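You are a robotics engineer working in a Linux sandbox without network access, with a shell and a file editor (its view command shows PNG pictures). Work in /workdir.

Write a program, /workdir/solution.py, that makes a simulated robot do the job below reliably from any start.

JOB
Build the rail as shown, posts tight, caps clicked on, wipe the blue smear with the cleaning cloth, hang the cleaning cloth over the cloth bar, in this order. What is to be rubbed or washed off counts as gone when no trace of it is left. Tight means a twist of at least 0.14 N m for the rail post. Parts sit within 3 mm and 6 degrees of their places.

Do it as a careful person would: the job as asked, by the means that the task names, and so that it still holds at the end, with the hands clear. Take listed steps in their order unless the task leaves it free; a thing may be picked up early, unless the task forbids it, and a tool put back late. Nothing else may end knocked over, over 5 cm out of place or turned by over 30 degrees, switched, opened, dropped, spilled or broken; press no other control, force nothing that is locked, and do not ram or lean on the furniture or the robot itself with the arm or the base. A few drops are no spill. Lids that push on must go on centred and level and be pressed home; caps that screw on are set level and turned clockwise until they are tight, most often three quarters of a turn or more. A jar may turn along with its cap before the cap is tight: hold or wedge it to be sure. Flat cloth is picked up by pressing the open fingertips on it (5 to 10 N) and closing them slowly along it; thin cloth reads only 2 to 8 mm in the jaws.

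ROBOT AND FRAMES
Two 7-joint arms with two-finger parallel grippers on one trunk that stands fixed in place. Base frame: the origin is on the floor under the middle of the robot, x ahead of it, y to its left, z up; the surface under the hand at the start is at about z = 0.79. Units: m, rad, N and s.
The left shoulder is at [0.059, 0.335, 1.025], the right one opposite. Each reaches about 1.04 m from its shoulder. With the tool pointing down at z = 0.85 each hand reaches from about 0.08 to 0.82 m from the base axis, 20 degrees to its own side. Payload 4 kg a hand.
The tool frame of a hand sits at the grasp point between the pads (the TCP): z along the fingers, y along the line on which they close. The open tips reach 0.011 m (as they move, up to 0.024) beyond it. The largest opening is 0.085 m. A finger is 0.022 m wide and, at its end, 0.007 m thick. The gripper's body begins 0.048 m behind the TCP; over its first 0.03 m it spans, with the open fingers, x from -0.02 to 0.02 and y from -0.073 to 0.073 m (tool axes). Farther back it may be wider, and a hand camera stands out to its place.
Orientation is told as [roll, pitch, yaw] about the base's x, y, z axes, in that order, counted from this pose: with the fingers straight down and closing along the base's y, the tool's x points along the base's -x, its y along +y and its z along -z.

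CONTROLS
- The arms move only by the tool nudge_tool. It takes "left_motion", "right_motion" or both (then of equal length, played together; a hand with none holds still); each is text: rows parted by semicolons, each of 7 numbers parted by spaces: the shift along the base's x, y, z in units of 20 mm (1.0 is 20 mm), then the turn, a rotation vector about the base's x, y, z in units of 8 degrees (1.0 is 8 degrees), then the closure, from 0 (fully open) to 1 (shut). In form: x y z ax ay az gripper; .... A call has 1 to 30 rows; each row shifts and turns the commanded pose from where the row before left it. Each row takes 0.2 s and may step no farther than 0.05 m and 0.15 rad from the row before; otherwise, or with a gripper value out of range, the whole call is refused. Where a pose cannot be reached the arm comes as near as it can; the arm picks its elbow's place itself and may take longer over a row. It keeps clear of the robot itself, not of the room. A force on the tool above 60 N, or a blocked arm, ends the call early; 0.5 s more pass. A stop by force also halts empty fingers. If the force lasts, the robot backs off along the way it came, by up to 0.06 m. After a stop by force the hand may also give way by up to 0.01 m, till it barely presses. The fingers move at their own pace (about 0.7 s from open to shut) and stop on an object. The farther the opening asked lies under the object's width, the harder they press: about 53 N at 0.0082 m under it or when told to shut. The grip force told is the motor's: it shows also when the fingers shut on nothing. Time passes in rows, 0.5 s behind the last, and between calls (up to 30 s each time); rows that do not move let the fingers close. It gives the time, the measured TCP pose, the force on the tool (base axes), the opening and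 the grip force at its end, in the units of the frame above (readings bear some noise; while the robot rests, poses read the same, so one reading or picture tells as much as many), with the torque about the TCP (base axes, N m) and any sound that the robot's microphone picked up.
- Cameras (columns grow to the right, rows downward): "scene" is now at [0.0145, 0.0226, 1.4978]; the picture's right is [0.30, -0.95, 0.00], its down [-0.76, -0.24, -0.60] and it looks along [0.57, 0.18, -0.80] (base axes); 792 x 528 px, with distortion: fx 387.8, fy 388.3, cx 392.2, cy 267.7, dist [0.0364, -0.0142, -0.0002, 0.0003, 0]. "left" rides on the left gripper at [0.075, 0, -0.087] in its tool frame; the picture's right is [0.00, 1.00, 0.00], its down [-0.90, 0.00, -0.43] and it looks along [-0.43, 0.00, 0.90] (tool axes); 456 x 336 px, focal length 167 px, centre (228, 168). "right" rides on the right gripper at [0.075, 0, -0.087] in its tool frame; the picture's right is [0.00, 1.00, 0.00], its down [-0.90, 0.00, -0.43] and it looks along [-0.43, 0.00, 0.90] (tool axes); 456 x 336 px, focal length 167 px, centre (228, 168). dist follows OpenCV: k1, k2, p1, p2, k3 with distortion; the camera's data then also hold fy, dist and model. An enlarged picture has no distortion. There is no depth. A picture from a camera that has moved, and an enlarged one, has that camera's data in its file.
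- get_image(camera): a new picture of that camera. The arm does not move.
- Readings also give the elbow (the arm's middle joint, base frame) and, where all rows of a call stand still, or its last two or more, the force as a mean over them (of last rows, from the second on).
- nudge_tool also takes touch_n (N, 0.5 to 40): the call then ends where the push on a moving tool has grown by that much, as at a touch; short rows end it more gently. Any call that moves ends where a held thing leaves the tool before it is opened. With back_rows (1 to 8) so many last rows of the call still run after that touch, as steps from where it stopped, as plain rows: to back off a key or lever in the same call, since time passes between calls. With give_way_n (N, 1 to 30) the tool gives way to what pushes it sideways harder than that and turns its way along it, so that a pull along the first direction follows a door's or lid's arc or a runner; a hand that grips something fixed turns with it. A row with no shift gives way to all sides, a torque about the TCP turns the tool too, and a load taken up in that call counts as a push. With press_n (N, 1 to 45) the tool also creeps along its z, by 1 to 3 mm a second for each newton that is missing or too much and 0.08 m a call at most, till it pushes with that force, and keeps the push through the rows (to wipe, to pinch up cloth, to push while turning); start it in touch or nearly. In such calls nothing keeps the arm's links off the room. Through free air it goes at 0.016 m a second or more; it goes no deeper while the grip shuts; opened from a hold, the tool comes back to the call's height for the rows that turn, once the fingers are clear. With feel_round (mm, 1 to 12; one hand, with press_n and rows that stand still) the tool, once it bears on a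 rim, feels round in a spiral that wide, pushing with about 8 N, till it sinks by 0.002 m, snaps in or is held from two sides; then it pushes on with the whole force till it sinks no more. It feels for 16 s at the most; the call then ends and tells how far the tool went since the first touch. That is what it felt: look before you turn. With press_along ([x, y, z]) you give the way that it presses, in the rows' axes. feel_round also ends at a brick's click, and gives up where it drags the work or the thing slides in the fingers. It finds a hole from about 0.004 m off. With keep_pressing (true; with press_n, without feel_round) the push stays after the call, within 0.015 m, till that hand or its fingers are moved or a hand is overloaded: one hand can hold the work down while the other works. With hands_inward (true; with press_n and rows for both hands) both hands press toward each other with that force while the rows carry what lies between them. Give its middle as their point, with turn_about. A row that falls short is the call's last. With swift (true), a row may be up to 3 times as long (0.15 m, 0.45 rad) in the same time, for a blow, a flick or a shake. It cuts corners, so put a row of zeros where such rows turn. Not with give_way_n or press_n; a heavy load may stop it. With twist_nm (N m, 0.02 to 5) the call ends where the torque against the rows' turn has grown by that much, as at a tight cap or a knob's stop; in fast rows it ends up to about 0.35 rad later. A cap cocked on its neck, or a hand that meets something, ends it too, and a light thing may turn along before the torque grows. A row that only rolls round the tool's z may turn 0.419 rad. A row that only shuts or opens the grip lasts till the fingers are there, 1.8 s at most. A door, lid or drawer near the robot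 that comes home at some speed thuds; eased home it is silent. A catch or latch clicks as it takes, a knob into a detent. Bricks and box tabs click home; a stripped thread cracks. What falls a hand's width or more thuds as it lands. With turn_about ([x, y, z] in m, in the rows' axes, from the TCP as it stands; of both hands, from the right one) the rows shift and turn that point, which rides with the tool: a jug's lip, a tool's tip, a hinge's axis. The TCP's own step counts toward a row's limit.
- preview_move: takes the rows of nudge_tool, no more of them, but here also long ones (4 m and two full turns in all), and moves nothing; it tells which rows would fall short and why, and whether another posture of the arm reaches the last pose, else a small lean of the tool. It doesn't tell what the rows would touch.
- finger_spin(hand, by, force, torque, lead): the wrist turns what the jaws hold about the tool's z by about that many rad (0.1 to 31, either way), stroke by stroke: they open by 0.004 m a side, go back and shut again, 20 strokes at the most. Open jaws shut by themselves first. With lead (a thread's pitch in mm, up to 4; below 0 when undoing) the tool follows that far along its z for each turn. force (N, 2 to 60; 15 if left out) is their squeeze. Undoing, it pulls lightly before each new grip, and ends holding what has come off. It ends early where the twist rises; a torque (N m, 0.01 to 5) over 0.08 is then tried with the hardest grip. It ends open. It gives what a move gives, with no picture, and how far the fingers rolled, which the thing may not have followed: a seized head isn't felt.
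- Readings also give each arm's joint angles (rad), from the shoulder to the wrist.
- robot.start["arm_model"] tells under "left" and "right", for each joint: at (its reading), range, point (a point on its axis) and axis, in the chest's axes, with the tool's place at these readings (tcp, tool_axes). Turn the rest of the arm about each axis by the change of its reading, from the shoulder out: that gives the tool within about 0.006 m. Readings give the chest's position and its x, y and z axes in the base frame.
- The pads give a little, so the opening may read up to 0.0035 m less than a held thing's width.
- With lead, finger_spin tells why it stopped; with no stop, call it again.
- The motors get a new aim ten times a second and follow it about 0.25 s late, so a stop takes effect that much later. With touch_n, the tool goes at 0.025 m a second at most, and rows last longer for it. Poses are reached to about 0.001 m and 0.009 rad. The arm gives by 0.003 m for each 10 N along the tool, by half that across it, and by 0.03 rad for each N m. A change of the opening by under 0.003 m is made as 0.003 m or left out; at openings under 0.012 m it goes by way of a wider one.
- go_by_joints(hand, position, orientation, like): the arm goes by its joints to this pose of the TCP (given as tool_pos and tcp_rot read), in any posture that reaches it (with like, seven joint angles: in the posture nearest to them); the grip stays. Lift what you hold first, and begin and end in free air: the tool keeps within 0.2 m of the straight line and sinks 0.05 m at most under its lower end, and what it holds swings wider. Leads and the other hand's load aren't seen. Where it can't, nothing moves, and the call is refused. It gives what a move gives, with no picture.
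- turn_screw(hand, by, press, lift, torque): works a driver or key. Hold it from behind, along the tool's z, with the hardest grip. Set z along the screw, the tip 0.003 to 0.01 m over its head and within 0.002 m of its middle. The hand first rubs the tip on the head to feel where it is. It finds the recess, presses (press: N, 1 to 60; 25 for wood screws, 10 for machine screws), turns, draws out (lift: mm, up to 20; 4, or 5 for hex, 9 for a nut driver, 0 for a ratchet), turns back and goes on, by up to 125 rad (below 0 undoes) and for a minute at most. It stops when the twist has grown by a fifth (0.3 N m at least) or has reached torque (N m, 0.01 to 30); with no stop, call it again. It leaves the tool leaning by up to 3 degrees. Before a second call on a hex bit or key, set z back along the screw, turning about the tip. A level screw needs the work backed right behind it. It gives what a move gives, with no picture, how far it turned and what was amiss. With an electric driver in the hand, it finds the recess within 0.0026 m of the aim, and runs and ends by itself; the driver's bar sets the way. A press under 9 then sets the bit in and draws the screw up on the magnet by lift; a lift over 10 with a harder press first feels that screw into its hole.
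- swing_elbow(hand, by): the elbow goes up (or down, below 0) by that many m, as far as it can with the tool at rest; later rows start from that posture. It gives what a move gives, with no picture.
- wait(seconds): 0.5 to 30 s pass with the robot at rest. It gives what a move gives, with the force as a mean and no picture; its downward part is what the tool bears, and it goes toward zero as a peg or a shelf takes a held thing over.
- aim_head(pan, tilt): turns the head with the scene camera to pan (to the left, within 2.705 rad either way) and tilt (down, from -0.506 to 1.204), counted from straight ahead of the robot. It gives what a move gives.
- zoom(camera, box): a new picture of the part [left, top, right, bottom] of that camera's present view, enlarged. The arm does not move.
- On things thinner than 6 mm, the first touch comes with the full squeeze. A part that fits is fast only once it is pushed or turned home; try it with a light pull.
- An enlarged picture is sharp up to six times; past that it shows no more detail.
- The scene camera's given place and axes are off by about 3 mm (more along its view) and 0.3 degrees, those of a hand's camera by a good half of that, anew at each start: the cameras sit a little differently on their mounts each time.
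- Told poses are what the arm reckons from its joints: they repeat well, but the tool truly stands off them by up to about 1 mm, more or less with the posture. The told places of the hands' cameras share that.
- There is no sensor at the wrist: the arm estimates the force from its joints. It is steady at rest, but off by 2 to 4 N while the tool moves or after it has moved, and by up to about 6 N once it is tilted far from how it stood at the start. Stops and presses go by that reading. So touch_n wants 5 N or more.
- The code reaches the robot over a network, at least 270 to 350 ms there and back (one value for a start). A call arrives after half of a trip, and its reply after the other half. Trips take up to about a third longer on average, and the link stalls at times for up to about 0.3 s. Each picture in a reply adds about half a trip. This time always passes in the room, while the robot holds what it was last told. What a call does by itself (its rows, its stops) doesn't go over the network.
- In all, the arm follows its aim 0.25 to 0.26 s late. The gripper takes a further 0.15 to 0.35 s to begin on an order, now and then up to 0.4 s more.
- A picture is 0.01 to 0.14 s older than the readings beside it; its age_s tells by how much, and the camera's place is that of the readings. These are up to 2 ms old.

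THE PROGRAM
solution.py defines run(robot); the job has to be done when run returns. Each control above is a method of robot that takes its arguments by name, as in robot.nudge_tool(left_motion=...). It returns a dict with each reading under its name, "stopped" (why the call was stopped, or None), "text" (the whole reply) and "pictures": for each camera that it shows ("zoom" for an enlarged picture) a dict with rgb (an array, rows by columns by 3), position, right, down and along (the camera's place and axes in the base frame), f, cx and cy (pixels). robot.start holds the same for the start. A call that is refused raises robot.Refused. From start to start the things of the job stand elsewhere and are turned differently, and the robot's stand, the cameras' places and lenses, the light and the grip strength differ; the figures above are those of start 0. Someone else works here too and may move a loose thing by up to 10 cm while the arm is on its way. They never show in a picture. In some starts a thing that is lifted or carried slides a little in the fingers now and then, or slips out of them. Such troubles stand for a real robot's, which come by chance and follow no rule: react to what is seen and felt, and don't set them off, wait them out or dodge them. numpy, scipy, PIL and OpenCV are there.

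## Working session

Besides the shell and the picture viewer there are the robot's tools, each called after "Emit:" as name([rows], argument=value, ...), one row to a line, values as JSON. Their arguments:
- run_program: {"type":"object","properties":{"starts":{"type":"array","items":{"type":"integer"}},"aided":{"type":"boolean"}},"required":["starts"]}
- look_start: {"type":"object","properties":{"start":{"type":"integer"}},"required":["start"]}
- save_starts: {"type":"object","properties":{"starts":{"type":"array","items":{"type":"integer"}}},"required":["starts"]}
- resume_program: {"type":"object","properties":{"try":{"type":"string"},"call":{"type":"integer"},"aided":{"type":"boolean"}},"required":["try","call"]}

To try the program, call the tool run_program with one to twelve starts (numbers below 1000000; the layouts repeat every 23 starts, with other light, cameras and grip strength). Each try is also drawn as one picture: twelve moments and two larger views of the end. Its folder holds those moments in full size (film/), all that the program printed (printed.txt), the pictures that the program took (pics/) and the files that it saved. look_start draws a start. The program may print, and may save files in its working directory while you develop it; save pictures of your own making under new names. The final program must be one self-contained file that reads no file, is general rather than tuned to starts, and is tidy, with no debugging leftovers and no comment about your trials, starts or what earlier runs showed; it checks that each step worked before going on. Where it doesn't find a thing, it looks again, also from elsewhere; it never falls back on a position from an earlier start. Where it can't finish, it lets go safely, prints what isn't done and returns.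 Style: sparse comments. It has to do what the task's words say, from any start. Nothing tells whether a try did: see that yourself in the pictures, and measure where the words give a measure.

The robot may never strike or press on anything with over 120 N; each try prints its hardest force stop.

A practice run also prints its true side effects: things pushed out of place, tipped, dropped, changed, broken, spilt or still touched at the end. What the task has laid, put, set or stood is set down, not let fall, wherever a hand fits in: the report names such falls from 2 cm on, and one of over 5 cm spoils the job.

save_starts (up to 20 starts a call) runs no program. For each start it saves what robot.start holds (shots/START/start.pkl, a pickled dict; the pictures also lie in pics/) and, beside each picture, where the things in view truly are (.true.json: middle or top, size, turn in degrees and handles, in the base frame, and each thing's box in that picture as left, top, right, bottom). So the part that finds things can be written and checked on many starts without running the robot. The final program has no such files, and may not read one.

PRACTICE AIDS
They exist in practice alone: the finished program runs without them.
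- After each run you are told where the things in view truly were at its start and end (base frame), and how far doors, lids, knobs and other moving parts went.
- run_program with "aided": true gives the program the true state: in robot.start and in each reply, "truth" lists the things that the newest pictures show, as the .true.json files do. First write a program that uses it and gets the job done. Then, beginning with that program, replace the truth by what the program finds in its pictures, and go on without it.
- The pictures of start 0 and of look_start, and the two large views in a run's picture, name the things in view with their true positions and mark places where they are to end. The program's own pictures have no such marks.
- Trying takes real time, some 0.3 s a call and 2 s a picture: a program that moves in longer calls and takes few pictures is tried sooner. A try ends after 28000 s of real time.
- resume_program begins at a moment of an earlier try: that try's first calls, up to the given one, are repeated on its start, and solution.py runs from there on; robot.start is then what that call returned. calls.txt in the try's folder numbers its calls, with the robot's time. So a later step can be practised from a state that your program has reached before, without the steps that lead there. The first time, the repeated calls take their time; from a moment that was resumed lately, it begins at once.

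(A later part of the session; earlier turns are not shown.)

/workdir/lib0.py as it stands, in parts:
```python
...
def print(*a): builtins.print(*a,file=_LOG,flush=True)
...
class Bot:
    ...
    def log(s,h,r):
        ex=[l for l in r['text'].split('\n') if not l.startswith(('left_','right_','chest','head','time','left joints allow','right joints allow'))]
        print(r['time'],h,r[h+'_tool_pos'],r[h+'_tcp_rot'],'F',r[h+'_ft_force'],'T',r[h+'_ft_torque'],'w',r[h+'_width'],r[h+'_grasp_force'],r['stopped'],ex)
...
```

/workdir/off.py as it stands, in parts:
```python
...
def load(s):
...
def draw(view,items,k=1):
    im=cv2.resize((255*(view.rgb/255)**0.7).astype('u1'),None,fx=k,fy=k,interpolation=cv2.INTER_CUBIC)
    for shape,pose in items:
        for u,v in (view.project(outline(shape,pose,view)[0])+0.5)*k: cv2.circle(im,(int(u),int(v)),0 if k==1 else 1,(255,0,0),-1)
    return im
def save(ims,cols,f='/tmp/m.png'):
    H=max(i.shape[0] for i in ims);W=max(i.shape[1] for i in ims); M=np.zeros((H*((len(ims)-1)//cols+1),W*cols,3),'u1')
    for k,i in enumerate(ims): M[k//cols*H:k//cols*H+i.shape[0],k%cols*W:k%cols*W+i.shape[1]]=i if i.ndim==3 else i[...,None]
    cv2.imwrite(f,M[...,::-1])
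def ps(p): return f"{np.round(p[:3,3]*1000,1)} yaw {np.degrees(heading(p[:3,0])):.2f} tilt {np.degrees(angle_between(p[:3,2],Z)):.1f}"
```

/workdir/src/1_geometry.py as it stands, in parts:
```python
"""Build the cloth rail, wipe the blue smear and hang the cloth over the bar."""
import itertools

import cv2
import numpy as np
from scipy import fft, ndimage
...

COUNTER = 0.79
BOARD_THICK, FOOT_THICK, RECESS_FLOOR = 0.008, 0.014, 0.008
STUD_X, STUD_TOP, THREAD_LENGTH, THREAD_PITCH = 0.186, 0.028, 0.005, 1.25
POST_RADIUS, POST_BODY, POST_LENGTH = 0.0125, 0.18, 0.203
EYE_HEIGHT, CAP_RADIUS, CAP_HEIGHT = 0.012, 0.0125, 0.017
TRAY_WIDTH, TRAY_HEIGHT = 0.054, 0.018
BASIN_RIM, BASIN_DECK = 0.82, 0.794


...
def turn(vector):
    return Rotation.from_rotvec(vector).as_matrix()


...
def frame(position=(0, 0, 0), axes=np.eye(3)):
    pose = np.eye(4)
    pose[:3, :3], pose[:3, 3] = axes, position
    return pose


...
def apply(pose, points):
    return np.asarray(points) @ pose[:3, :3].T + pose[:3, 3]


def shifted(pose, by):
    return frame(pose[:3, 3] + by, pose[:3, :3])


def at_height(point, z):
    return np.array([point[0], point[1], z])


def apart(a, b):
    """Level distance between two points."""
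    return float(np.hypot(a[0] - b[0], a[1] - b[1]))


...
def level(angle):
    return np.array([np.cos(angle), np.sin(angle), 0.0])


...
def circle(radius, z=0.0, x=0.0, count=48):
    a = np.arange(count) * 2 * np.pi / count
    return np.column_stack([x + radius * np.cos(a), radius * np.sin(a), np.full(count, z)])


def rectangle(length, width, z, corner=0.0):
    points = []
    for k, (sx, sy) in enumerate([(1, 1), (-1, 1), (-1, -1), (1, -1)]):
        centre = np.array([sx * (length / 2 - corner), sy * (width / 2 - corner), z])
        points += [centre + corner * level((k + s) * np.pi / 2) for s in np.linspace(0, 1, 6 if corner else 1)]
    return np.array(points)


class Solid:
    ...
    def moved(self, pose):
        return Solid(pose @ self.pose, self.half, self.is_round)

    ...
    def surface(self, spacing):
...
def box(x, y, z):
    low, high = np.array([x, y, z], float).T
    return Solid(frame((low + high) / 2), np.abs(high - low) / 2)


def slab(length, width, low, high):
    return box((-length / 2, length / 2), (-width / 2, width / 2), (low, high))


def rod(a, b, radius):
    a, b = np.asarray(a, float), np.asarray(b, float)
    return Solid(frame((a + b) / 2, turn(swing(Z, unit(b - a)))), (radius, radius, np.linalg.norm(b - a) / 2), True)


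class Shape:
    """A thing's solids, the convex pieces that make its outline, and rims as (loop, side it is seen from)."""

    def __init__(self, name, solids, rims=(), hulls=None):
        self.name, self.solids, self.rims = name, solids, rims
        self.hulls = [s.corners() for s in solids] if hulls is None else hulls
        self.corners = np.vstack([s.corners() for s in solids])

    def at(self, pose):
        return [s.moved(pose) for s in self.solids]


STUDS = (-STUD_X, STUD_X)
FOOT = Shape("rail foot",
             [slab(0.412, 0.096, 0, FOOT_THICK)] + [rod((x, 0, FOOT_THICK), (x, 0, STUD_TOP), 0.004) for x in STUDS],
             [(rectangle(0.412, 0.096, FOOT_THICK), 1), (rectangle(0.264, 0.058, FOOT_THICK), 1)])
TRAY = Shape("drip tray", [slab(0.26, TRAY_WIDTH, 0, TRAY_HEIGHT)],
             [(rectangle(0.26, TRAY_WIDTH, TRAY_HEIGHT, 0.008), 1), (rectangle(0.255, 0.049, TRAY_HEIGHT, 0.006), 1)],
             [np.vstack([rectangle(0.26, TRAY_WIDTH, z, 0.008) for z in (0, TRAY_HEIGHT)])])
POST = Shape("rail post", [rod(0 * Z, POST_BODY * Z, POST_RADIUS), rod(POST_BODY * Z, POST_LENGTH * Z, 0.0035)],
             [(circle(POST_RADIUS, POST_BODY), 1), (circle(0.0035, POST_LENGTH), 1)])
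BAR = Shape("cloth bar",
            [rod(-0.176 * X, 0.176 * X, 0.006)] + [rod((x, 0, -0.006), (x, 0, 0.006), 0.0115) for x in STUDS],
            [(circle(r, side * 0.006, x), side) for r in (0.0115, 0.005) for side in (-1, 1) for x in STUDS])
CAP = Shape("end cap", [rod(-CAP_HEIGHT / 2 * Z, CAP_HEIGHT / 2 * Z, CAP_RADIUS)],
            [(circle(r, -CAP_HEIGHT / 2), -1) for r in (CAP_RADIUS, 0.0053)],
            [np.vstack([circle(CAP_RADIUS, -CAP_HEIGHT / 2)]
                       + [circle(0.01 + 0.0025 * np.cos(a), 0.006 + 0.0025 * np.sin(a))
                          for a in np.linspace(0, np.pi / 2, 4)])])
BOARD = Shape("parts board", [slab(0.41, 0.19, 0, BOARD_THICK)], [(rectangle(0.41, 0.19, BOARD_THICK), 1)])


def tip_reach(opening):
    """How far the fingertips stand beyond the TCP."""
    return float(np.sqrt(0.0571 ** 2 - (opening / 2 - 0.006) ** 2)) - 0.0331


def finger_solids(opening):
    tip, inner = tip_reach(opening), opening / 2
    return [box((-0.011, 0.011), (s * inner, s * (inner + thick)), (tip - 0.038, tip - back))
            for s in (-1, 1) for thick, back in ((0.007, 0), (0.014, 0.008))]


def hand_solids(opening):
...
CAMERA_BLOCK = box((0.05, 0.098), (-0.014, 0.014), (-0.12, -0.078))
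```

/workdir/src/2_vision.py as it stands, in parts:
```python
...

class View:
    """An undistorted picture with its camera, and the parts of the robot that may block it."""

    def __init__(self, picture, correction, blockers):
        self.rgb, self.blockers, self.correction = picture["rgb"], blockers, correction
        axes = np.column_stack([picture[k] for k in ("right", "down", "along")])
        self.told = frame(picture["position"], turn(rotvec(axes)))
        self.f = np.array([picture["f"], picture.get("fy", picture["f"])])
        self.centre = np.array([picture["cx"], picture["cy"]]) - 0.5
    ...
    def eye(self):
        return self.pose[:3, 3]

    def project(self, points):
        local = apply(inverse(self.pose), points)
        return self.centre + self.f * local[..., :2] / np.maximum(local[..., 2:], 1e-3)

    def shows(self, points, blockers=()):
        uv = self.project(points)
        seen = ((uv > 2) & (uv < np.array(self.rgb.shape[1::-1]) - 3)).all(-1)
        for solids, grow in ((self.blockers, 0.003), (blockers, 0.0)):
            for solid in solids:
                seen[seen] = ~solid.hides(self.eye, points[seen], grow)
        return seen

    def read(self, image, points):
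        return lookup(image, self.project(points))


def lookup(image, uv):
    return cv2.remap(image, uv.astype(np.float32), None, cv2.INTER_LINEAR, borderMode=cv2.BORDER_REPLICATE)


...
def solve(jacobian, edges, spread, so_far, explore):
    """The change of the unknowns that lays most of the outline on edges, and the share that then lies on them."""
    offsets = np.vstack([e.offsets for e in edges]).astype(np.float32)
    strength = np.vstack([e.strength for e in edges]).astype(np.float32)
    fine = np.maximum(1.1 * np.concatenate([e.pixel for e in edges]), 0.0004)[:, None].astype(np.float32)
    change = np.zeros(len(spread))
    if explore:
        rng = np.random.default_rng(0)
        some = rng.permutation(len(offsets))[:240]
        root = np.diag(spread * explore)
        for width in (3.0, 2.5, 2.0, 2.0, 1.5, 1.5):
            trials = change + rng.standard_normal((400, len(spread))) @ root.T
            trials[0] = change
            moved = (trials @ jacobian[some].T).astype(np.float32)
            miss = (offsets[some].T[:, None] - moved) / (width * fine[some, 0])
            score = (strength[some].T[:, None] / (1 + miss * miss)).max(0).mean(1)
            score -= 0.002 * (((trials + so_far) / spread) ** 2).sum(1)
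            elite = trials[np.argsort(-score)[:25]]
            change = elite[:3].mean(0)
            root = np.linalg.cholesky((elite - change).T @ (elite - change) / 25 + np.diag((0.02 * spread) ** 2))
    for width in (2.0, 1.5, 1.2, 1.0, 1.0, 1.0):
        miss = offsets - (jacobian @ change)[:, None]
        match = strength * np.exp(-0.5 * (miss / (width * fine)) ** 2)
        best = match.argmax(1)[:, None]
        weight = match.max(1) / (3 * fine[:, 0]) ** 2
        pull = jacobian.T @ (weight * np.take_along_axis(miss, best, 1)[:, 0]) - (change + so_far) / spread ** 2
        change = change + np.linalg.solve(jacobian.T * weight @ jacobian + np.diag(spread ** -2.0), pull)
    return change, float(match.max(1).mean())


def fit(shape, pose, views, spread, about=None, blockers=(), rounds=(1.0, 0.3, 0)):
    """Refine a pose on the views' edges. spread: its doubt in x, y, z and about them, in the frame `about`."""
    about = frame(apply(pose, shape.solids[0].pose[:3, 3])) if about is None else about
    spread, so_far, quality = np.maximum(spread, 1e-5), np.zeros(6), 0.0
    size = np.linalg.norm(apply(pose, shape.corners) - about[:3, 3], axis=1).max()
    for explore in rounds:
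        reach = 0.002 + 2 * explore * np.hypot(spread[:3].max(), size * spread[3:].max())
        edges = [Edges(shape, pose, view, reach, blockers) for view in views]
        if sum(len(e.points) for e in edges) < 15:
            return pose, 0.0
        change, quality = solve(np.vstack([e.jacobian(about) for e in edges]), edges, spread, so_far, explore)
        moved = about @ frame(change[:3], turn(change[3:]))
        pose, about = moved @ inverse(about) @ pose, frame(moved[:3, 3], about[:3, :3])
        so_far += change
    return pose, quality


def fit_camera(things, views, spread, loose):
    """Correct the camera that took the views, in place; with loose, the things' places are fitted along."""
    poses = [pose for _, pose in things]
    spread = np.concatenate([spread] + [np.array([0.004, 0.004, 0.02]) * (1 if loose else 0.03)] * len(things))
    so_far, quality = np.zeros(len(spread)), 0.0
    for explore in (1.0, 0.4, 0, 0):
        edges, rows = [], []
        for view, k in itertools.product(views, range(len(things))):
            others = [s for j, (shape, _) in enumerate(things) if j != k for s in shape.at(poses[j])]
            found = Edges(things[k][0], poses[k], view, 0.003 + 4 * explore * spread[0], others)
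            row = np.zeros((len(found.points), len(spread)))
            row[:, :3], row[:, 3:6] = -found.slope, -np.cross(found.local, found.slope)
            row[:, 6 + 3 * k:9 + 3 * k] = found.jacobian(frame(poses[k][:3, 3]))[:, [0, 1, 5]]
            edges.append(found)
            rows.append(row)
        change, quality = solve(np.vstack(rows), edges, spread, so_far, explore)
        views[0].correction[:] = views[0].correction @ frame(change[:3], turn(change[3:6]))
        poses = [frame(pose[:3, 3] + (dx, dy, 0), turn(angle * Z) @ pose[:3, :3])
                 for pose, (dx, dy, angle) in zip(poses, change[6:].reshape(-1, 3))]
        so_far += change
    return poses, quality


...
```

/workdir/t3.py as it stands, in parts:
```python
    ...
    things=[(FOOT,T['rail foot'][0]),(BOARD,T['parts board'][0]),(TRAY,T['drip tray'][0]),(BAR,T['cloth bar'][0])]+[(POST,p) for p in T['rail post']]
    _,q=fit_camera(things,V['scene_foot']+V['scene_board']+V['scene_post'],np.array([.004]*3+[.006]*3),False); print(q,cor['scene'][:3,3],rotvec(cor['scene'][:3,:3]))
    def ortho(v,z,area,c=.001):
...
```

View /tmp/m.png

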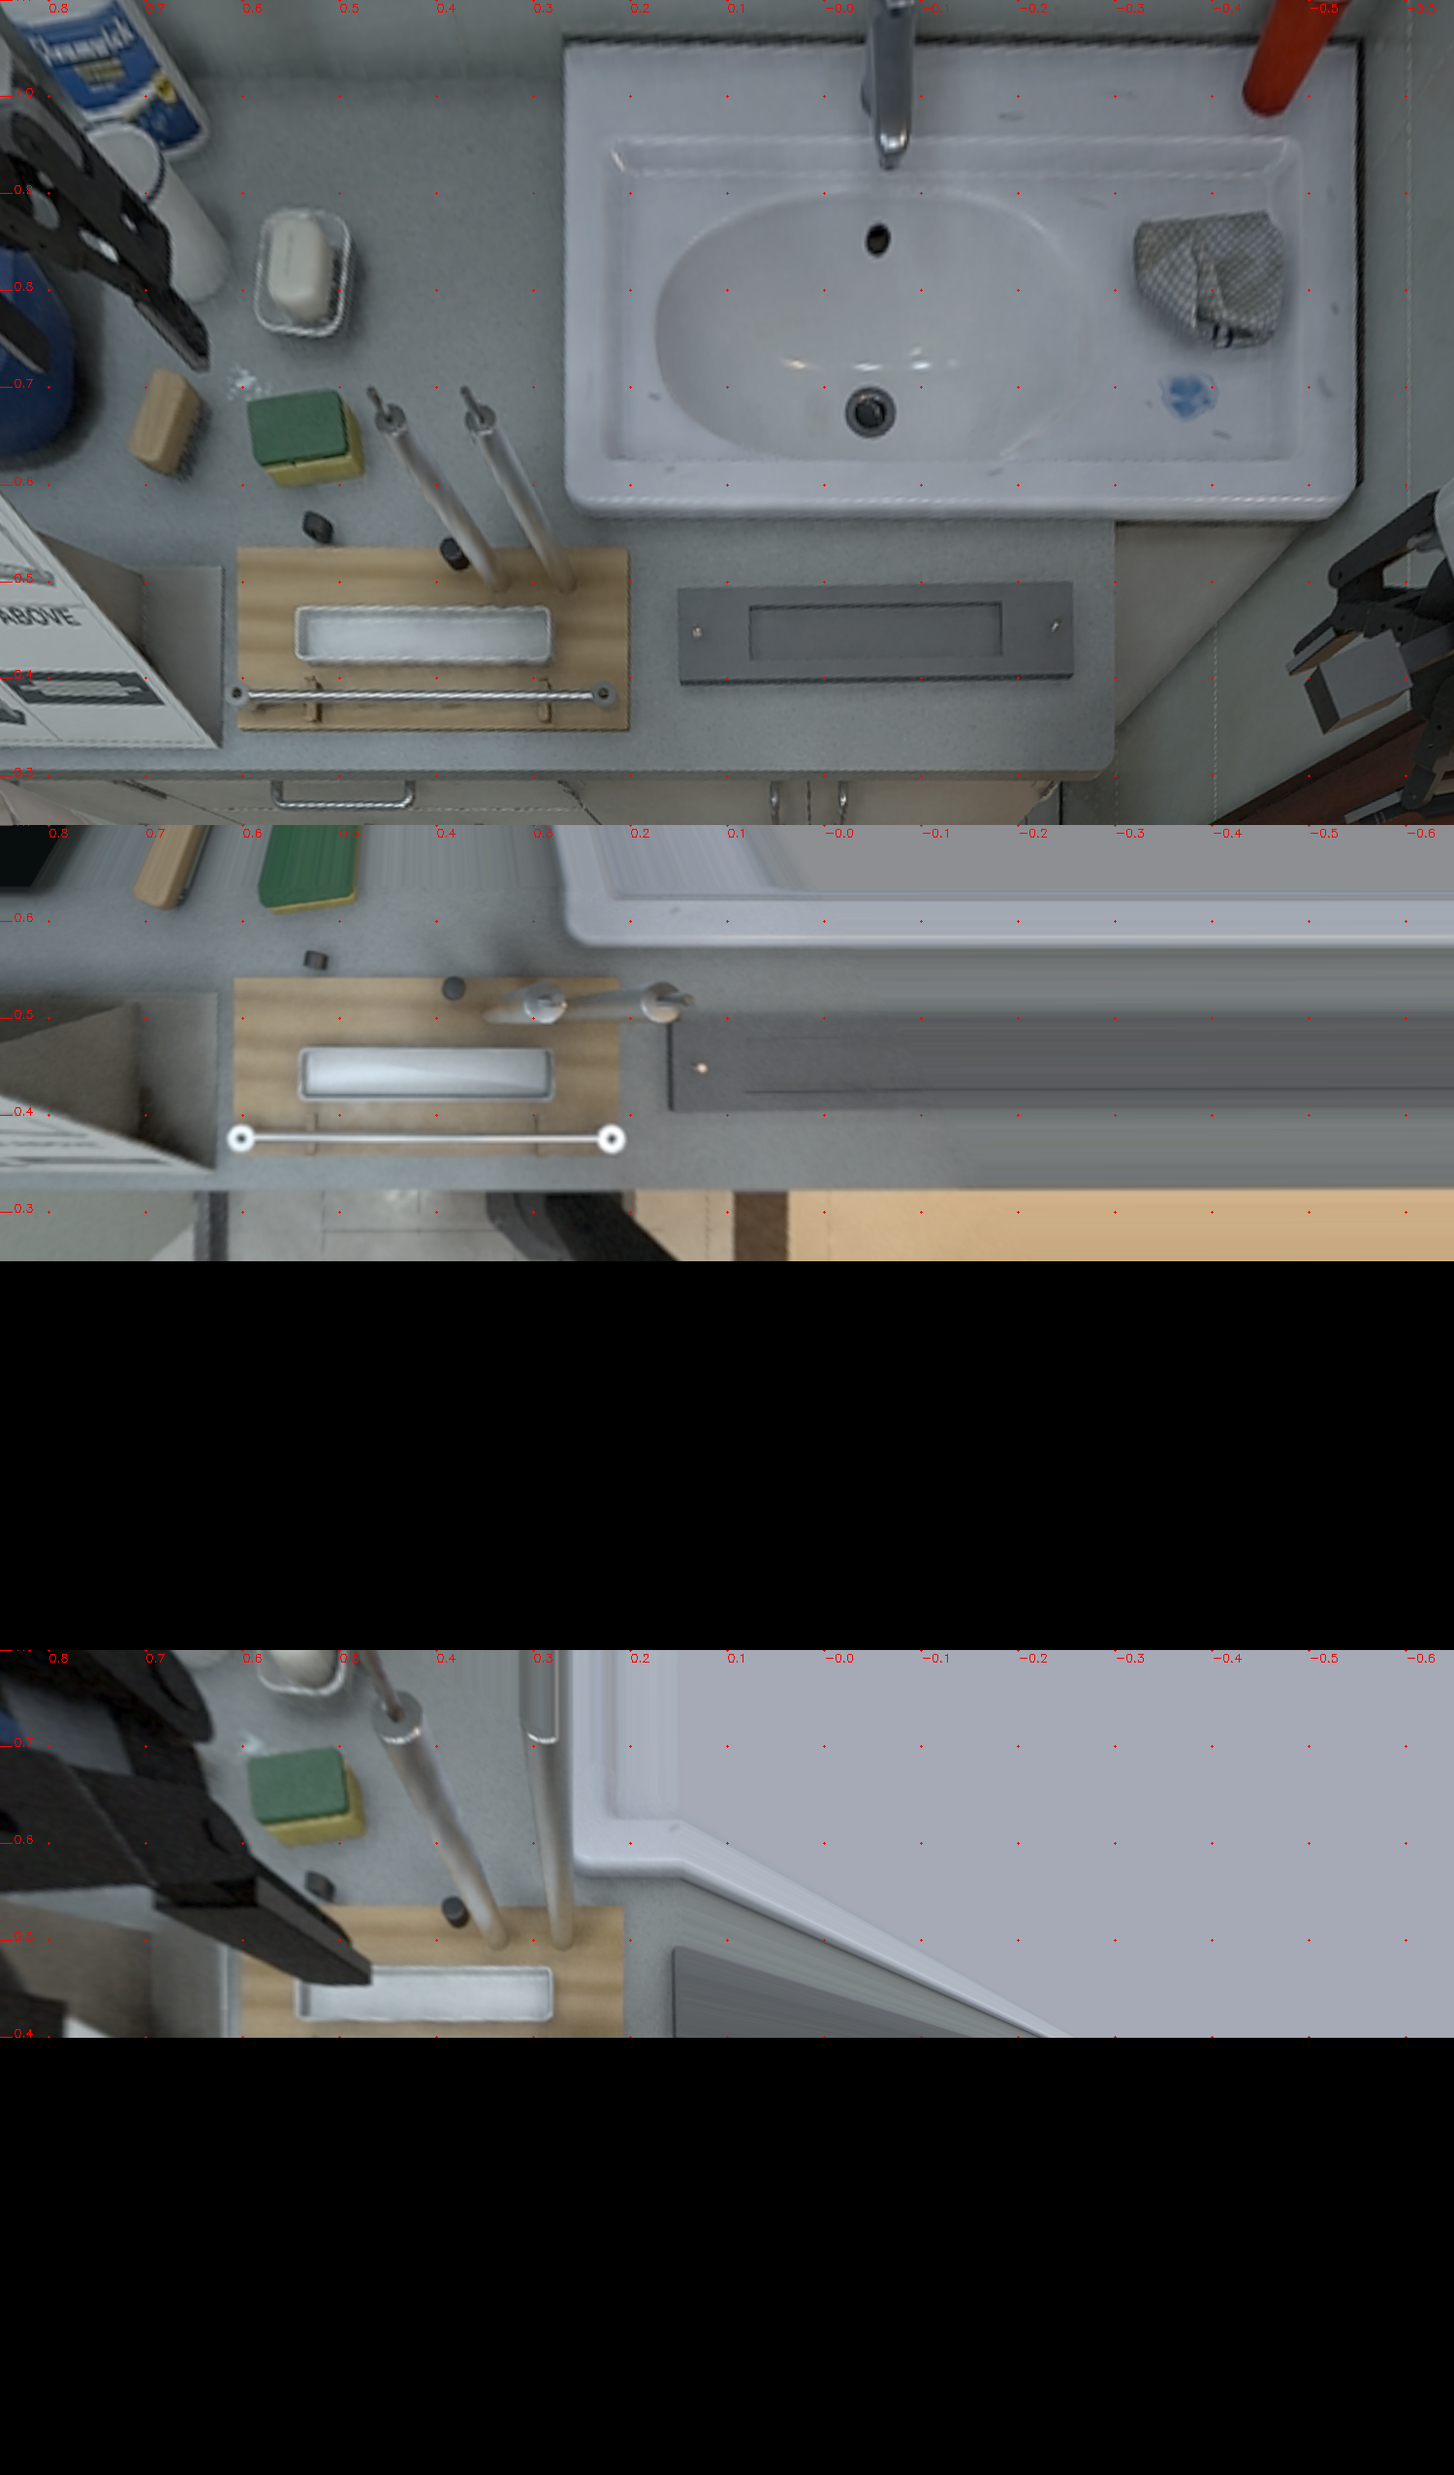

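```bash
cd /workdir && python3 - <<'E'
import re
s=open('src/1_geometry.py').read()
a=s.index('class Shape:'); b=s.index('def tip_reach')
s=s[:a]+'''class Shape:
    """How a thing looks: its solids, rims as (loop, side it is seen from), and sights as (point, radius) to zoom on."""

    def __init__(self, name, solids, rims, sights, hulls=None):
        self.name, self.solids, self.rims, self.sights = name, solids, rims, sights
        self.hulls = [s.corners() for s in solids] if hulls is None else hulls
        self.corners = np.vstack([s.corners() for s in solids])
        self.middle = solids[0].pose[:3, 3]

    def at(self, pose):
        return [s.moved(pose) for s in self.solids]

    def joined(self, other, pose):
        rims = [(apply(pose, loop), side) for loop, side in other.rims]
        hulls = [apply(pose, hull) for hull in other.hulls]
        return Shape(self.name, self.solids + other.at(pose), self.rims + rims, self.sights, self.hulls + hulls)


# ---------------------------------------------------------------- models of the things and of the hand

STUDS = (-STUD_X, STUD_X)
FOOT = Shape("rail foot",
             [slab(0.412, 0.096, 0, FOOT_THICK)] + [rod((x, 0, FOOT_THICK), (x, 0, STUD_TOP), 0.004) for x in STUDS],
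             [(rectangle(0.412, 0.096, FOOT_THICK), 1), (rectangle(0.264, 0.058, FOOT_THICK), 1)],
             [((x, 0, FOOT_THICK), 0.09) for x in (-0.14, 0.14)])
TRAY = Shape("drip tray", [slab(0.26, TRAY_WIDTH, 0, TRAY_HEIGHT)],
             [(rectangle(0.26, TRAY_WIDTH, TRAY_HEIGHT, 0.008), 1), (rectangle(0.255, 0.049, TRAY_HEIGHT, 0.006), 1)],
             [((x, 0, 0.01), 0.065) for x in (-0.09, 0.09)],
             [np.vstack([rectangle(0.26, TRAY_WIDTH, z, 0.008) for z in (0, TRAY_HEIGHT)])])
POST = Shape("rail post", [rod(0 * Z, POST_BODY * Z, POST_RADIUS), rod(POST_BODY * Z, POST_LENGTH * Z, PIN_RADIUS)],
             [(circle(POST_RADIUS, POST_BODY), 1), (circle(PIN_RADIUS, POST_LENGTH), 1), (circle(POST_RADIUS), -1)],
             [(0.025 * Z, 0.045), (0.18 * Z, 0.035)])
BAR = Shape("cloth bar",
            [rod(-0.176 * X, 0.176 * X, BAR_RADIUS)] + [rod((x, 0, -0.006), (x, 0, 0.006), 0.0115) for x in STUDS],
            [(circle(r, side * 0.006, x), side) for r in (0.0115, 0.005) for side in (-1, 1) for x in STUDS],
            [(x * X, 0.04) for x in STUDS])
CAP = Shape("end cap", [rod(-CAP_HEIGHT / 2 * Z, CAP_HEIGHT / 2 * Z, CAP_RADIUS)],
            [(circle(r, -CAP_HEIGHT / 2), -1) for r in (CAP_RADIUS, 0.0053)], [(0 * Z, 0.035)],
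            [np.vstack([circle(CAP_RADIUS, -CAP_HEIGHT / 2)]
                       + [circle(0.01 + 0.0025 * np.cos(a), 0.006 + 0.0025 * np.sin(a))
                          for a in np.linspace(0, np.pi / 2, 4)])])
BOARD = Shape("parts board", [slab(0.41, 0.19, 0, BOARD_THICK)], [(rectangle(0.41, 0.19, BOARD_THICK), 1)],
              [(x * X, 0.13) for x in (-0.11, 0.11)])

# What stands on and round the board, in its frame: pegs, cradles, the leaflet and the toiletries behind.
BOARD_FITTINGS = ([rod((x, 0.058, 0), (x, 0.058, 0.022), 0.005) for x in (0.07, 0.14)]
                  + [box((x - 0.006, x + 0.006), (-0.091, -0.049), (0, 0.022)) for x in (-0.115, 0.115)]
                  + [box((-0.66, -0.212), (-0.115, 0.09), (0, 0.268)), box((-0.7, -0.06), (0.155, 0.33), (0, 0.05)),
                     box((-0.7, -0.06), (0.33, 0.6), (0, 0.3))])

# The furniture, from the middle of the basin: counter top, rims, tap, walls and cabinet.
BASIN_OUTLINE = rectangle(0.478, 0.817, 0.02)
COUNTER_TOP = box((-0.503, 0.245), (-0.166, 1.3), (-0.3, 0))
FURNITURE = [COUNTER_TOP, slab(0.478, 0.817, 0, BASIN_DECK - COUNTER),
             box((-0.239, -0.187), (-0.408, 0.408), (0, 0.026)), box((0.12, 0.239), (-0.408, 0.408), (0, 0.026)),
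             box((-0.239, 0.239), (0.36, 0.408), (0, 0.026)), box((-0.239, 0.239), (-0.408, -0.34), (0, 0.026)),
             box((0.02, 0.239), (0.05, 0.12), (0, 0.2)), box((0.2, 0.5), (-0.5, 1.3), (0, 1.2)),
             box((-0.8, 0.3), (-0.7, -0.415), (-0.8, 1.2))]


'''+s[b:]
s=s.replace("import itertools\n","import itertools\nfrom collections import namedtuple\nfrom functools import lru_cache\n")
s=s.replace("POST_RADIUS, POST_BODY, POST_LENGTH = 0.0125, 0.18, 0.203","POST_RADIUS, POST_BODY, POST_LENGTH, PIN_RADIUS = 0.0125, 0.18, 0.203, 0.0035")
s=s.replace("EYE_HEIGHT, CAP_RADIUS, CAP_HEIGHT = 0.012,","BAR_RADIUS, CAP_RADIUS, CAP_HEIGHT = 0.006,")
s=s.replace("BASIN_RIM, BASIN_DECK = 0.82, 0.794\n","").replace("COUNTER = 0.79\n","COUNTER, BASIN_DECK = 0.79, 0.794\n")
s+='''

@lru_cache(maxsize=None)
def hand_points(opening):
    """Points on the hand's surface, in tool axes."""
    return np.vstack([s.surface(0.006) for s in finger_solids(opening)]
                     + [s.surface(0.016) for s in hand_solids(opening) + [CAMERA_BLOCK]])
'''
open('src/1_geometry.py','w').write(s)

s=open('src/2_vision.py').read()
s=s.replace("class View:","Fit = namedtuple(\"Fit\", \"pose quality evidence\")\n\n\nclass View:")
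s=s.replace("and the share that then lies on them.","and how well each point then lies on one.")
s=s.replace("return change, float(match.max(1).mean())","return change, match.max(1)")
s=s.replace("frame(apply(pose, shape.solids[0].pose[:3, 3]))","frame(apply(pose, shape.middle))")
s=s.replace("spread, so_far, quality = np.maximum(spread, 1e-5), np.zeros(6), 0.0","spread, so_far = np.maximum(spread, 1e-5), np.zeros(6)")
s=s.replace("return pose, 0.0","return Fit(pose, 0.0, 0.0)")
s=s.replace("change, quality = solve(","change, match = solve(")
s=s.replace("""        so_far += change
    return pose, quality
""","""        so_far += change
    # The quality is that of the worst-supported axis, so a long thing can't pass on its long edges alone.
    bearing = (np.vstack([e.gradient for e in edges]) @ pose[:3, :3]) ** 2
    quality = ((match @ bearing + 5 * match.mean()) / (bearing.sum(0) + 5)).min()
    return Fit(pose, float(quality), float((match - 0.3).sum()))
""")
s=s.replace("so_far, quality = np.zeros(len(spread)), 0.0","so_far = np.zeros(len(spread))").replace("return poses, quality","return poses, float(match.mean())")
open('src/2_vision.py','w').write(s)
E
cat > src/3_search.py <<'E'


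# ---------------------------------------------------------------- searching the counter

CELL = 0.002
WORKTOP = ((0.16, 0.76), (-0.48, 0.8))
LYING = turn(np.pi / 2 * Y)


def plan_grid(area, z):
    xs, ys = (np.arange(low, high, CELL) for low, high in area)
    return np.stack(np.broadcast_arrays(xs[:, None], ys[None], z), -1)


def plan_view(view, grid, blockers=()):
    """The picture as seen from above on a level grid, and where it shows that grid."""
    seen = view.shows(grid[1::3, 1::3], blockers).astype(np.uint8)
    seen = cv2.resize(seen, grid.shape[1::-1], interpolation=cv2.INTER_NEAREST)
    return view.read(view.tone, grid), ndimage.binary_erosion(seen, iterations=2, border_value=1)


def edge_field(views, grid, blockers):
    """Direction of the edges on a grid as a doubled angle, largest on a clear edge."""
    total, count = np.zeros(grid.shape[:2], np.complex64), 0.2
    for view in views:
        image, seen = plan_view(view, grid, blockers)
        if seen.any():
            field = ((cv2.Scharr(image, -1, 0, 1) + 1j * cv2.Scharr(image, -1, 1, 0)) ** 2).sum(-1)
            size = np.abs(field)
            total -= seen * field / (ndimage.maximum_filter(size, 3) + 16 * np.percentile(size[seen], 30) + 1)
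        count = count + seen
    return ndimage.gaussian_filter((total / count).astype(np.complex64), 0.7)


def peaks(score, count):
    rows, columns = np.nonzero((score == ndimage.maximum_filter(score, 15)) & (score > 0))
    order = np.argsort(-score[rows, columns])[:count]
    return list(zip(rows[order], columns[order]))


def search(loops, z, views, count, blockers=(), turns=(-np.pi, 0), area=WORKTOP):
    """The level poses at height z at which the loops lie best on edges; each side of a loop counts the same."""
    size = max(np.linalg.norm(loop[:, :2], axis=1).max() for loop in loops)
    grid = plan_grid([(low - size, high + size) for low, high in area], z + loops[0][0, 2])
    field = edge_field(views, grid, blockers)
    padded = [fft.next_fast_len(n) for n in field.shape]
    spectrum = fft.fft2(field, padded)
    points, weights = [], []
    for loop in loops:
        corners = np.append(loop[:, 0] + 1j * loop[:, 1], loop[0, 0] + 1j * loop[0, 1]) / CELL
        at = np.linspace(0, len(loop), 960, endpoint=False)
        points.append(np.interp(at, np.arange(len(corners)), corners))
        weights.append(np.exp(2j * np.angle(np.diff(corners)))[at.astype(int)])
    points, weights = np.concatenate(points), np.concatenate(weights)
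    margin = int(size / CELL)
    inner = np.s_[margin:field.shape[0] - margin, margin:field.shape[1] - margin]
    best, best_angle = np.zeros((2,) + field[inner].shape)
    for angle in np.arange(turns[0], turns[1] + 1e-6, 2 * CELL / size):
        template, placed = np.zeros(padded, np.complex64), np.round(points * np.exp(1j * angle))
        np.add.at(template, (placed.real.astype(int), placed.imag.astype(int)), weights * np.exp(2j * angle))
        score = fft.ifft2(spectrum * fft.fft2(template).conj()).real[inner] / len(weights)
        best_angle[score > best] = angle
        best = np.maximum(best, score)
    return [frame(at_height(grid[inner][k], z), turn(best_angle[k] * Z)) for k in peaks(best, count)]


def standing_posts(views, count, blockers):
    """Places from which two upright edges rise, a post's width apart, to a round top."""
    top = COUNTER + BOARD_THICK / 2 + POST_BODY
    grid = plan_grid(WORKTOP, top)
    places, total = grid[..., 0] + 1j * grid[..., 1], 0
    for view in views:
        field = edge_field([view], grid, blockers)
        field, nadir = np.dstack([field.real, field.imag]), view.eye[0] + 1j * view.eye[1]
        outward = np.exp(1j * np.angle(places - nadir))
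        samples = [(places + POST_RADIUS * way, 1j * way) for way in np.exp(2j * np.pi * np.arange(12) / 12)]
        for z, side in itertools.product(np.linspace(COUNTER + 0.02, top, 8), (-1j, 1j)):
            shrink = (view.eye[2] - top) / (view.eye[2] - z)
            samples.append((nadir + (places + side * outward * POST_RADIUS - nadir) * shrink, outward))
        for place, way in samples:
            cell = (place - places[0, 0]) / CELL
            found = lookup(field, np.dstack([cell.imag, cell.real]))
            total = total + ((found[..., 0] - 1j * found[..., 1]) * way ** 2).real
    return [frame(grid[k] - POST_BODY * Z) for k in peaks(total, count)]


def dark_spots(views, count, blockers):
    """Places where something of a cap's size is darker than what surrounds it."""
    grid = plan_grid(WORKTOP, COUNTER + 0.013)
    total, seen_by = 0, 1.0
    for view in views:
        image, seen = plan_view(view, grid, blockers)
        light = np.log(image.mean(-1))
        soft = cv2.GaussianBlur(light, (0, 0), 1.5)
        ring = np.sort([np.roll(soft, np.round(p[:2] / CELL).astype(int), (0, 1)) for p in circle(0.024, count=12)], 0)
        total = total + seen * np.clip(ring[1] - cv2.GaussianBlur(light, (0, 0), 3), -0.1, 0.3)
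        seen_by = seen_by + seen
    return [frame(grid[k]) for k in peaks(cv2.GaussianBlur(total / seen_by, (0, 0), 1.5) - 0.02, count)]


def guesses(shape, views, blockers):
    """Poses at which the views may show a thing of this shape."""
    rest = COUNTER + BOARD_THICK
    if shape is CAP:
        return dark_spots(views, 14, blockers)
    if shape is POST:
        body, pin = rectangle(POST_BODY, 2 * POST_RADIUS, 0), rectangle(POST_LENGTH - POST_BODY, 2 * PIN_RADIUS, 0)
        loops = [body + POST_BODY / 2 * X] * 3 + [pin + (POST_BODY + POST_LENGTH) / 2 * X]
        lying = search(loops, rest + POST_RADIUS, views, 8, blockers, (-np.pi, np.pi))
        return standing_posts(views, 5, blockers) + [pose @ frame(axes=LYING) for pose in lying]
    if shape is BAR:
        eyes = [loop for loop, side in BAR.rims if side > 0]
        return [pose for z in (rest + 0.016, rest + 0.003)
                for pose in search(eyes + [rectangle(0.352, 2 * BAR_RADIUS, 0)], z, views, 3, blockers)]
    if shape is TRAY:
        return search([rectangle(0.26, TRAY_WIDTH, TRAY_HEIGHT)], rest, views, 5, blockers)
    return search([loop for loop, _ in shape.rims[:2]], COUNTER, views, 4, blockers)


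def recognise(shape, guess, views, blockers=()):
    """The best fit of a loose thing near a rough pose; a cap is tried every way up."""
    if shape is not CAP:
        about = frame(apply(guess, shape.middle), guess[:3, :3])
        tilt = {BAR: (0.2, 0.02, 0.02), TRAY: (0.05, 0.02, 0.02), POST: (0.03, 0.03, 0)}[shape]
        return fit(shape, guess, views, (0.004, 0.004, 0.004) + tilt, about, blockers)
    tilts = [0 * X, np.pi * X] + [tilt * level(k * np.pi / 3) for tilt in (0.7, np.pi / 2) for k in range(6)]
    starts = [frame(guess[:3, 3], turn(tilt)) for tilt in tilts]
    for spread in ((0.004, 0.004, 0.004, 0.25, 0.25, 0), (0.001, 0.001, 0.001, 0.1, 0.1, 0)):
        best = max((fit(CAP, pose, views, spread, pose, blockers) for pose in starts), key=lambda f: f.evidence)
        starts = [best.pose, best.pose @ frame(axes=turn(np.pi * X))]
    return best
E
cat > t2.py <<'E'
from off import *
ims=[]
for s in (1,4,14,18,11):
    V,T,cor=load(s)
    sv=V['scene_foot']+V['scene_board']; hv=V['survey2']+V['survey']
    print(s)
    def rep(shape,vs,f,bl=()):
        t=time.time(); G=guesses(shape,vs,bl); t1=time.time(); F=[f(g) for g in G]
        print('  ',shape.name,' '.join(f"{1000*min(apart(p.pose[:3,3],q[:3,3]) for q in T[shape.name]):.0f}:{p.quality:.2f}" for p in F),round(t1-t,1),round(time.time()-t1,1))
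    for shape in (FOOT,BOARD): rep(shape,V['scene'],lambda g:fit(shape,g,V['scene'],(.004,.004,0,0,0,.02)))
    P,q=fit_camera([(FOOT,T['rail foot'][0])],V['cal'],np.array([.002]*3+[.004]*3),True)
    b=fit(BOARD,T['parts board'][0],hv,(.004,.004,0,0,0,.02))
    _,q2=fit_camera([(FOOT,P[0]),(BOARD,b.pose)],sv,np.array([.004]*3+[.006]*3),False); print('  cal',q,b.quality,q2)
    for shape in (TRAY,BAR,POST): rep(shape,sv+hv,lambda g:recognise(shape,g,sv+hv))
    rep(CAP,sv+hv,lambda g:fit(CAP,g,sv+hv,(.004,.004,.004,.3,.3,0)))
    for i,c in enumerate(T['end cap']):
        t=time.time();f=recognise(CAP,shifted(c,np.random.randn(3)*.003),V[f'cap{i}']); print('    cap',ps(f.pose),np.round((f.pose-c)[:3,3]*1000,1),f.pose[:3,2],round(f.quality,2),round(f.evidence),round(time.time()-t,1))
        ims+=[draw(v,[(CAP,f.pose)])[68:268,108:348] for v in V[f'cap{i}']]
save(ims,6)
E
python3 t2.py
```

```text
1
   rail foot 8:0.66 478:0.27 69:0.36 61:0.35 1.0 0.3
   parts board 9:0.55 39:0.43 414:0.39 25:0.39 1.2 0.3
  cal 0.7398058156520316 0.5353793921823101 0.7090871466314201
   drip tray 1:0.52 470:0.50 650:0.19 626:0.18 680:0.32 0.7 0.5
   cloth bar 4:0.28 91:0.25 140:0.24 141:0.21 90:0.22 5:0.22 2.3 0.7
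   rail post 0:0.52 26:0.23 1:0.48 41:0.21 49:0.21 300:0.24 238:0.40 281:0.38 375:0.31 387:0.18 268:0.17 377:0.21 214:0.31 2.6 1.1
   end cap 0:0.64 5:0.45 497:0.00 139:0.18 147:0.00 218:0.14 286:0.21 260:0.21 131:0.00 744:0.00 878:0.00 824:0.34 725:0.00 258:0.00 0.2 0.2
    cap [498.  552.8 801.9] yaw 73.34 tilt 85.4 [ 1.  -0.2 -0.1] [ 0.9859 -0.1474  0.0798] 0.69 72 1.0
    cap [493.4 426.1 800.2] yaw -0.16 tilt 159.4 [-0.6  0.1 -2.8] [-0.3518  0.0208 -0.9358] 0.47 79 1.1
4
   rail foot 5:0.73 71:0.38 42:0.37 37:0.23 1.1 0.3
   parts board 3:0.51 511:0.53 412:0.38 511:0.55 1.3 0.2
  cal 0.7016466714943917 0.4989502258875786 0.7270041483945879
   drip tray 2:0.54 366:0.49 585:0.38 638:0.24 377:0.29 0.8 0.5
   cloth bar 2:0.29 135:0.22 224:0.23 7:0.28 142:0.20 41:0.27 2.4 0.7
   rail post 2:0.48 1:0.56 40:0.19 60:0.17 28:0.28 478:0.25 443:0.21 476:0.27 455:0.25 116:0.15 565:0.20 509:0.17 253:0.28 2.7 0.9
   end cap 2:0.86 2:0.79 612:0.00 186:0.09 244:0.00 215:0.44 169:0.27 813:0.00 205:0.00 107:0.11 767:0.24 181:0.16 196:0.19 920:0.00 0.2 0.2
    cap [333.8 567.6 796.2] yaw -0.01 tilt 178.4 [-1.2  0.6 -1.8] [-0.0276 -0.0059 -0.9996] 0.57 121 1.0
    cap [507.8 624.9 804.1] yaw 0.02 tilt 179.1 [-1.2  0.9 -1.9] [ 0.012   0.01   -0.9999] 0.68 131 1.0
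14
   rail foot 2:0.77 494:0.44 76:0.40 72:0.35 1.0 0.3
   parts board 3:0.56 29:0.46 425:0.41 422:0.35 1.3 0.2
  cal 0.7519872003552948 0.5812798726249238 0.7343520652377379
   drip tray 1:0.54 487:0.57 395:0.21 680:0.33 658:0.18 0.8 0.5
   cloth bar 6:0.43 148:0.23 25:0.28 63:0.22 4:0.29 42:0.26 2.3 0.7
   rail post 2:0.52 1:0.56 29:0.22 31:0.20 23:0.22 275:0.31 77:0.30 207:0.27 330:0.25 427:0.19 217:0.25 511:0.12 314:0.26 2.7 0.9
   end cap 1:0.67 2:0.77 327:0.00 212:0.16 688:0.00 317:0.00 246:0.27 599:0.00 464:0.13 156:0.38 292:0.25 213:0.00 368:0.00 246:0.25 0.2 0.2
    cap [445.1 419.7 796.9] yaw 0.22 tilt 177.9 [ 0.1 -1.3 -1.1] [ 0.0365 -0.003  -0.9993] 0.47 90 1.0
    cap [371.1 145.1 800.2] yaw -0.74 tilt 159.0 [ 0.1  0.1 -2.8] [ 0.0352  0.3563 -0.9337] 0.58 107 1.0
18
   rail foot 5:0.85 468:0.29 74:0.38 52:0.38 1.0 0.3
   parts board 9:0.56 308:0.42 512:0.40 28:0.45 1.3 0.3
  cal 0.7687377528086422 0.5896548427751441 0.7503267561619202
   drip tray 2:0.49 464:0.52 681:0.36 270:0.38 639:0.25 0.8 0.5
   cloth bar 4:0.28 136:0.20 23:0.21 5:0.26 142:0.18 65:0.22 2.4 0.7
   rail post 1:0.50 1:0.52 27:0.21 20:0.20 46:0.18 244:0.24 283:0.45 266:0.20 312:0.48 367:0.23 306:0.53 457:0.26 225:0.21 2.7 1.0
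   end cap 5:0.39 455:0.00 1:0.71 197:0.00 155:0.16 163:0.00 148:0.26 813:0.21 697:0.00 681:0.33 282:0.00 283:0.24 316:0.00 781:0.35 0.2 0.2
    cap [561.4 525.2 803.1] yaw 80.62 tilt 88.7 [-0.6 -0.8  1.1] [ 0.9794 -0.201   0.0219] 0.67 69 1.0
    cap [531.6 381.  804.5] yaw 0.00 tilt 178.1 [-0.4 -1.  -1.5] [ 0.0317 -0.0107 -0.9994] 0.59 107 1.1
11
   rail foot 491:0.42 554:0.25 553:0.25 552:0.24 0.9 0.3
   parts board 438:0.32 13:0.50 246:0.28 36:0.49 1.3 0.2
  cal 0.7387891314794226 0.5790970618781132 0.6992660501851482
   drip tray 2:0.47 459:0.47 512:0.54 225:0.24 326:0.30 0.8 0.4
   cloth bar 3:0.28 370:0.32 96:0.24 94:0.24 140:0.18 8:0.25 2.3 0.6
   rail post 1:0.55 1:0.53 30:0.24 26:0.21 42:0.20 191:0.47 208:0.38 355:0.19 451:0.20 212:0.22 399:0.24 294:0.33 407:0.40 2.8 0.8
   end cap 0:0.71 173:0.13 211:0.44 148:0.10 280:0.30 186:0.00 271:0.19 11:0.00 318:0.22 299:0.00 215:0.00 136:0.00 142:0.12 344:0.00 0.2 0.2
    cap [491.8 417.6 800.4] yaw 0.40 tilt 164.0 [-0.2  0.6 -2.6] [-0.2735  0.0268 -0.9615] 0.45 77 0.9
    cap [451.8  69.8 799.2] yaw 0.00 tilt 179.4 [-0.2 -0.2  1.2] [ 0.0001  0.0107 -0.9999] 0.84 198 0.9
```

```bash
cd /workdir && cat > t3.py <<'E'
from off import *
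ims=[]
for s in (1,18):
    V,T,cor=load(s)
    sv=V['scene_foot']+V['scene_board']; hv=V['survey2']+V['survey']
    P,q=fit_camera([(FOOT,T['rail foot'][0])],V['cal'],np.array([.002]*3+[.004]*3),True)
    b=fit(BOARD,T['parts board'][0],hv,(.004,.004,0,0,0,.02))
    fit_camera([(FOOT,P[0]),(BOARD,b.pose)],sv,np.array([.004]*3+[.006]*3),False)
    p=T['cloth bar'][0]
    for v in V['survey2']+V['scene_board']:
        for pt in (apply(p,-.186*X),apply(p,.186*X),apply(T['drip tray'][0],.12*X)):
            u,w=(v.project(pt)*5).astype(int)
            ims.append(np.pad(draw(v,[(BAR,p),(TRAY,T['drip tray'][0])],5),((200,200),(200,200),(0,0)))[w+50:w+350,u+70:u+330])
save(ims,6)
E
python3 t3.py
```

```text
(no output)
```

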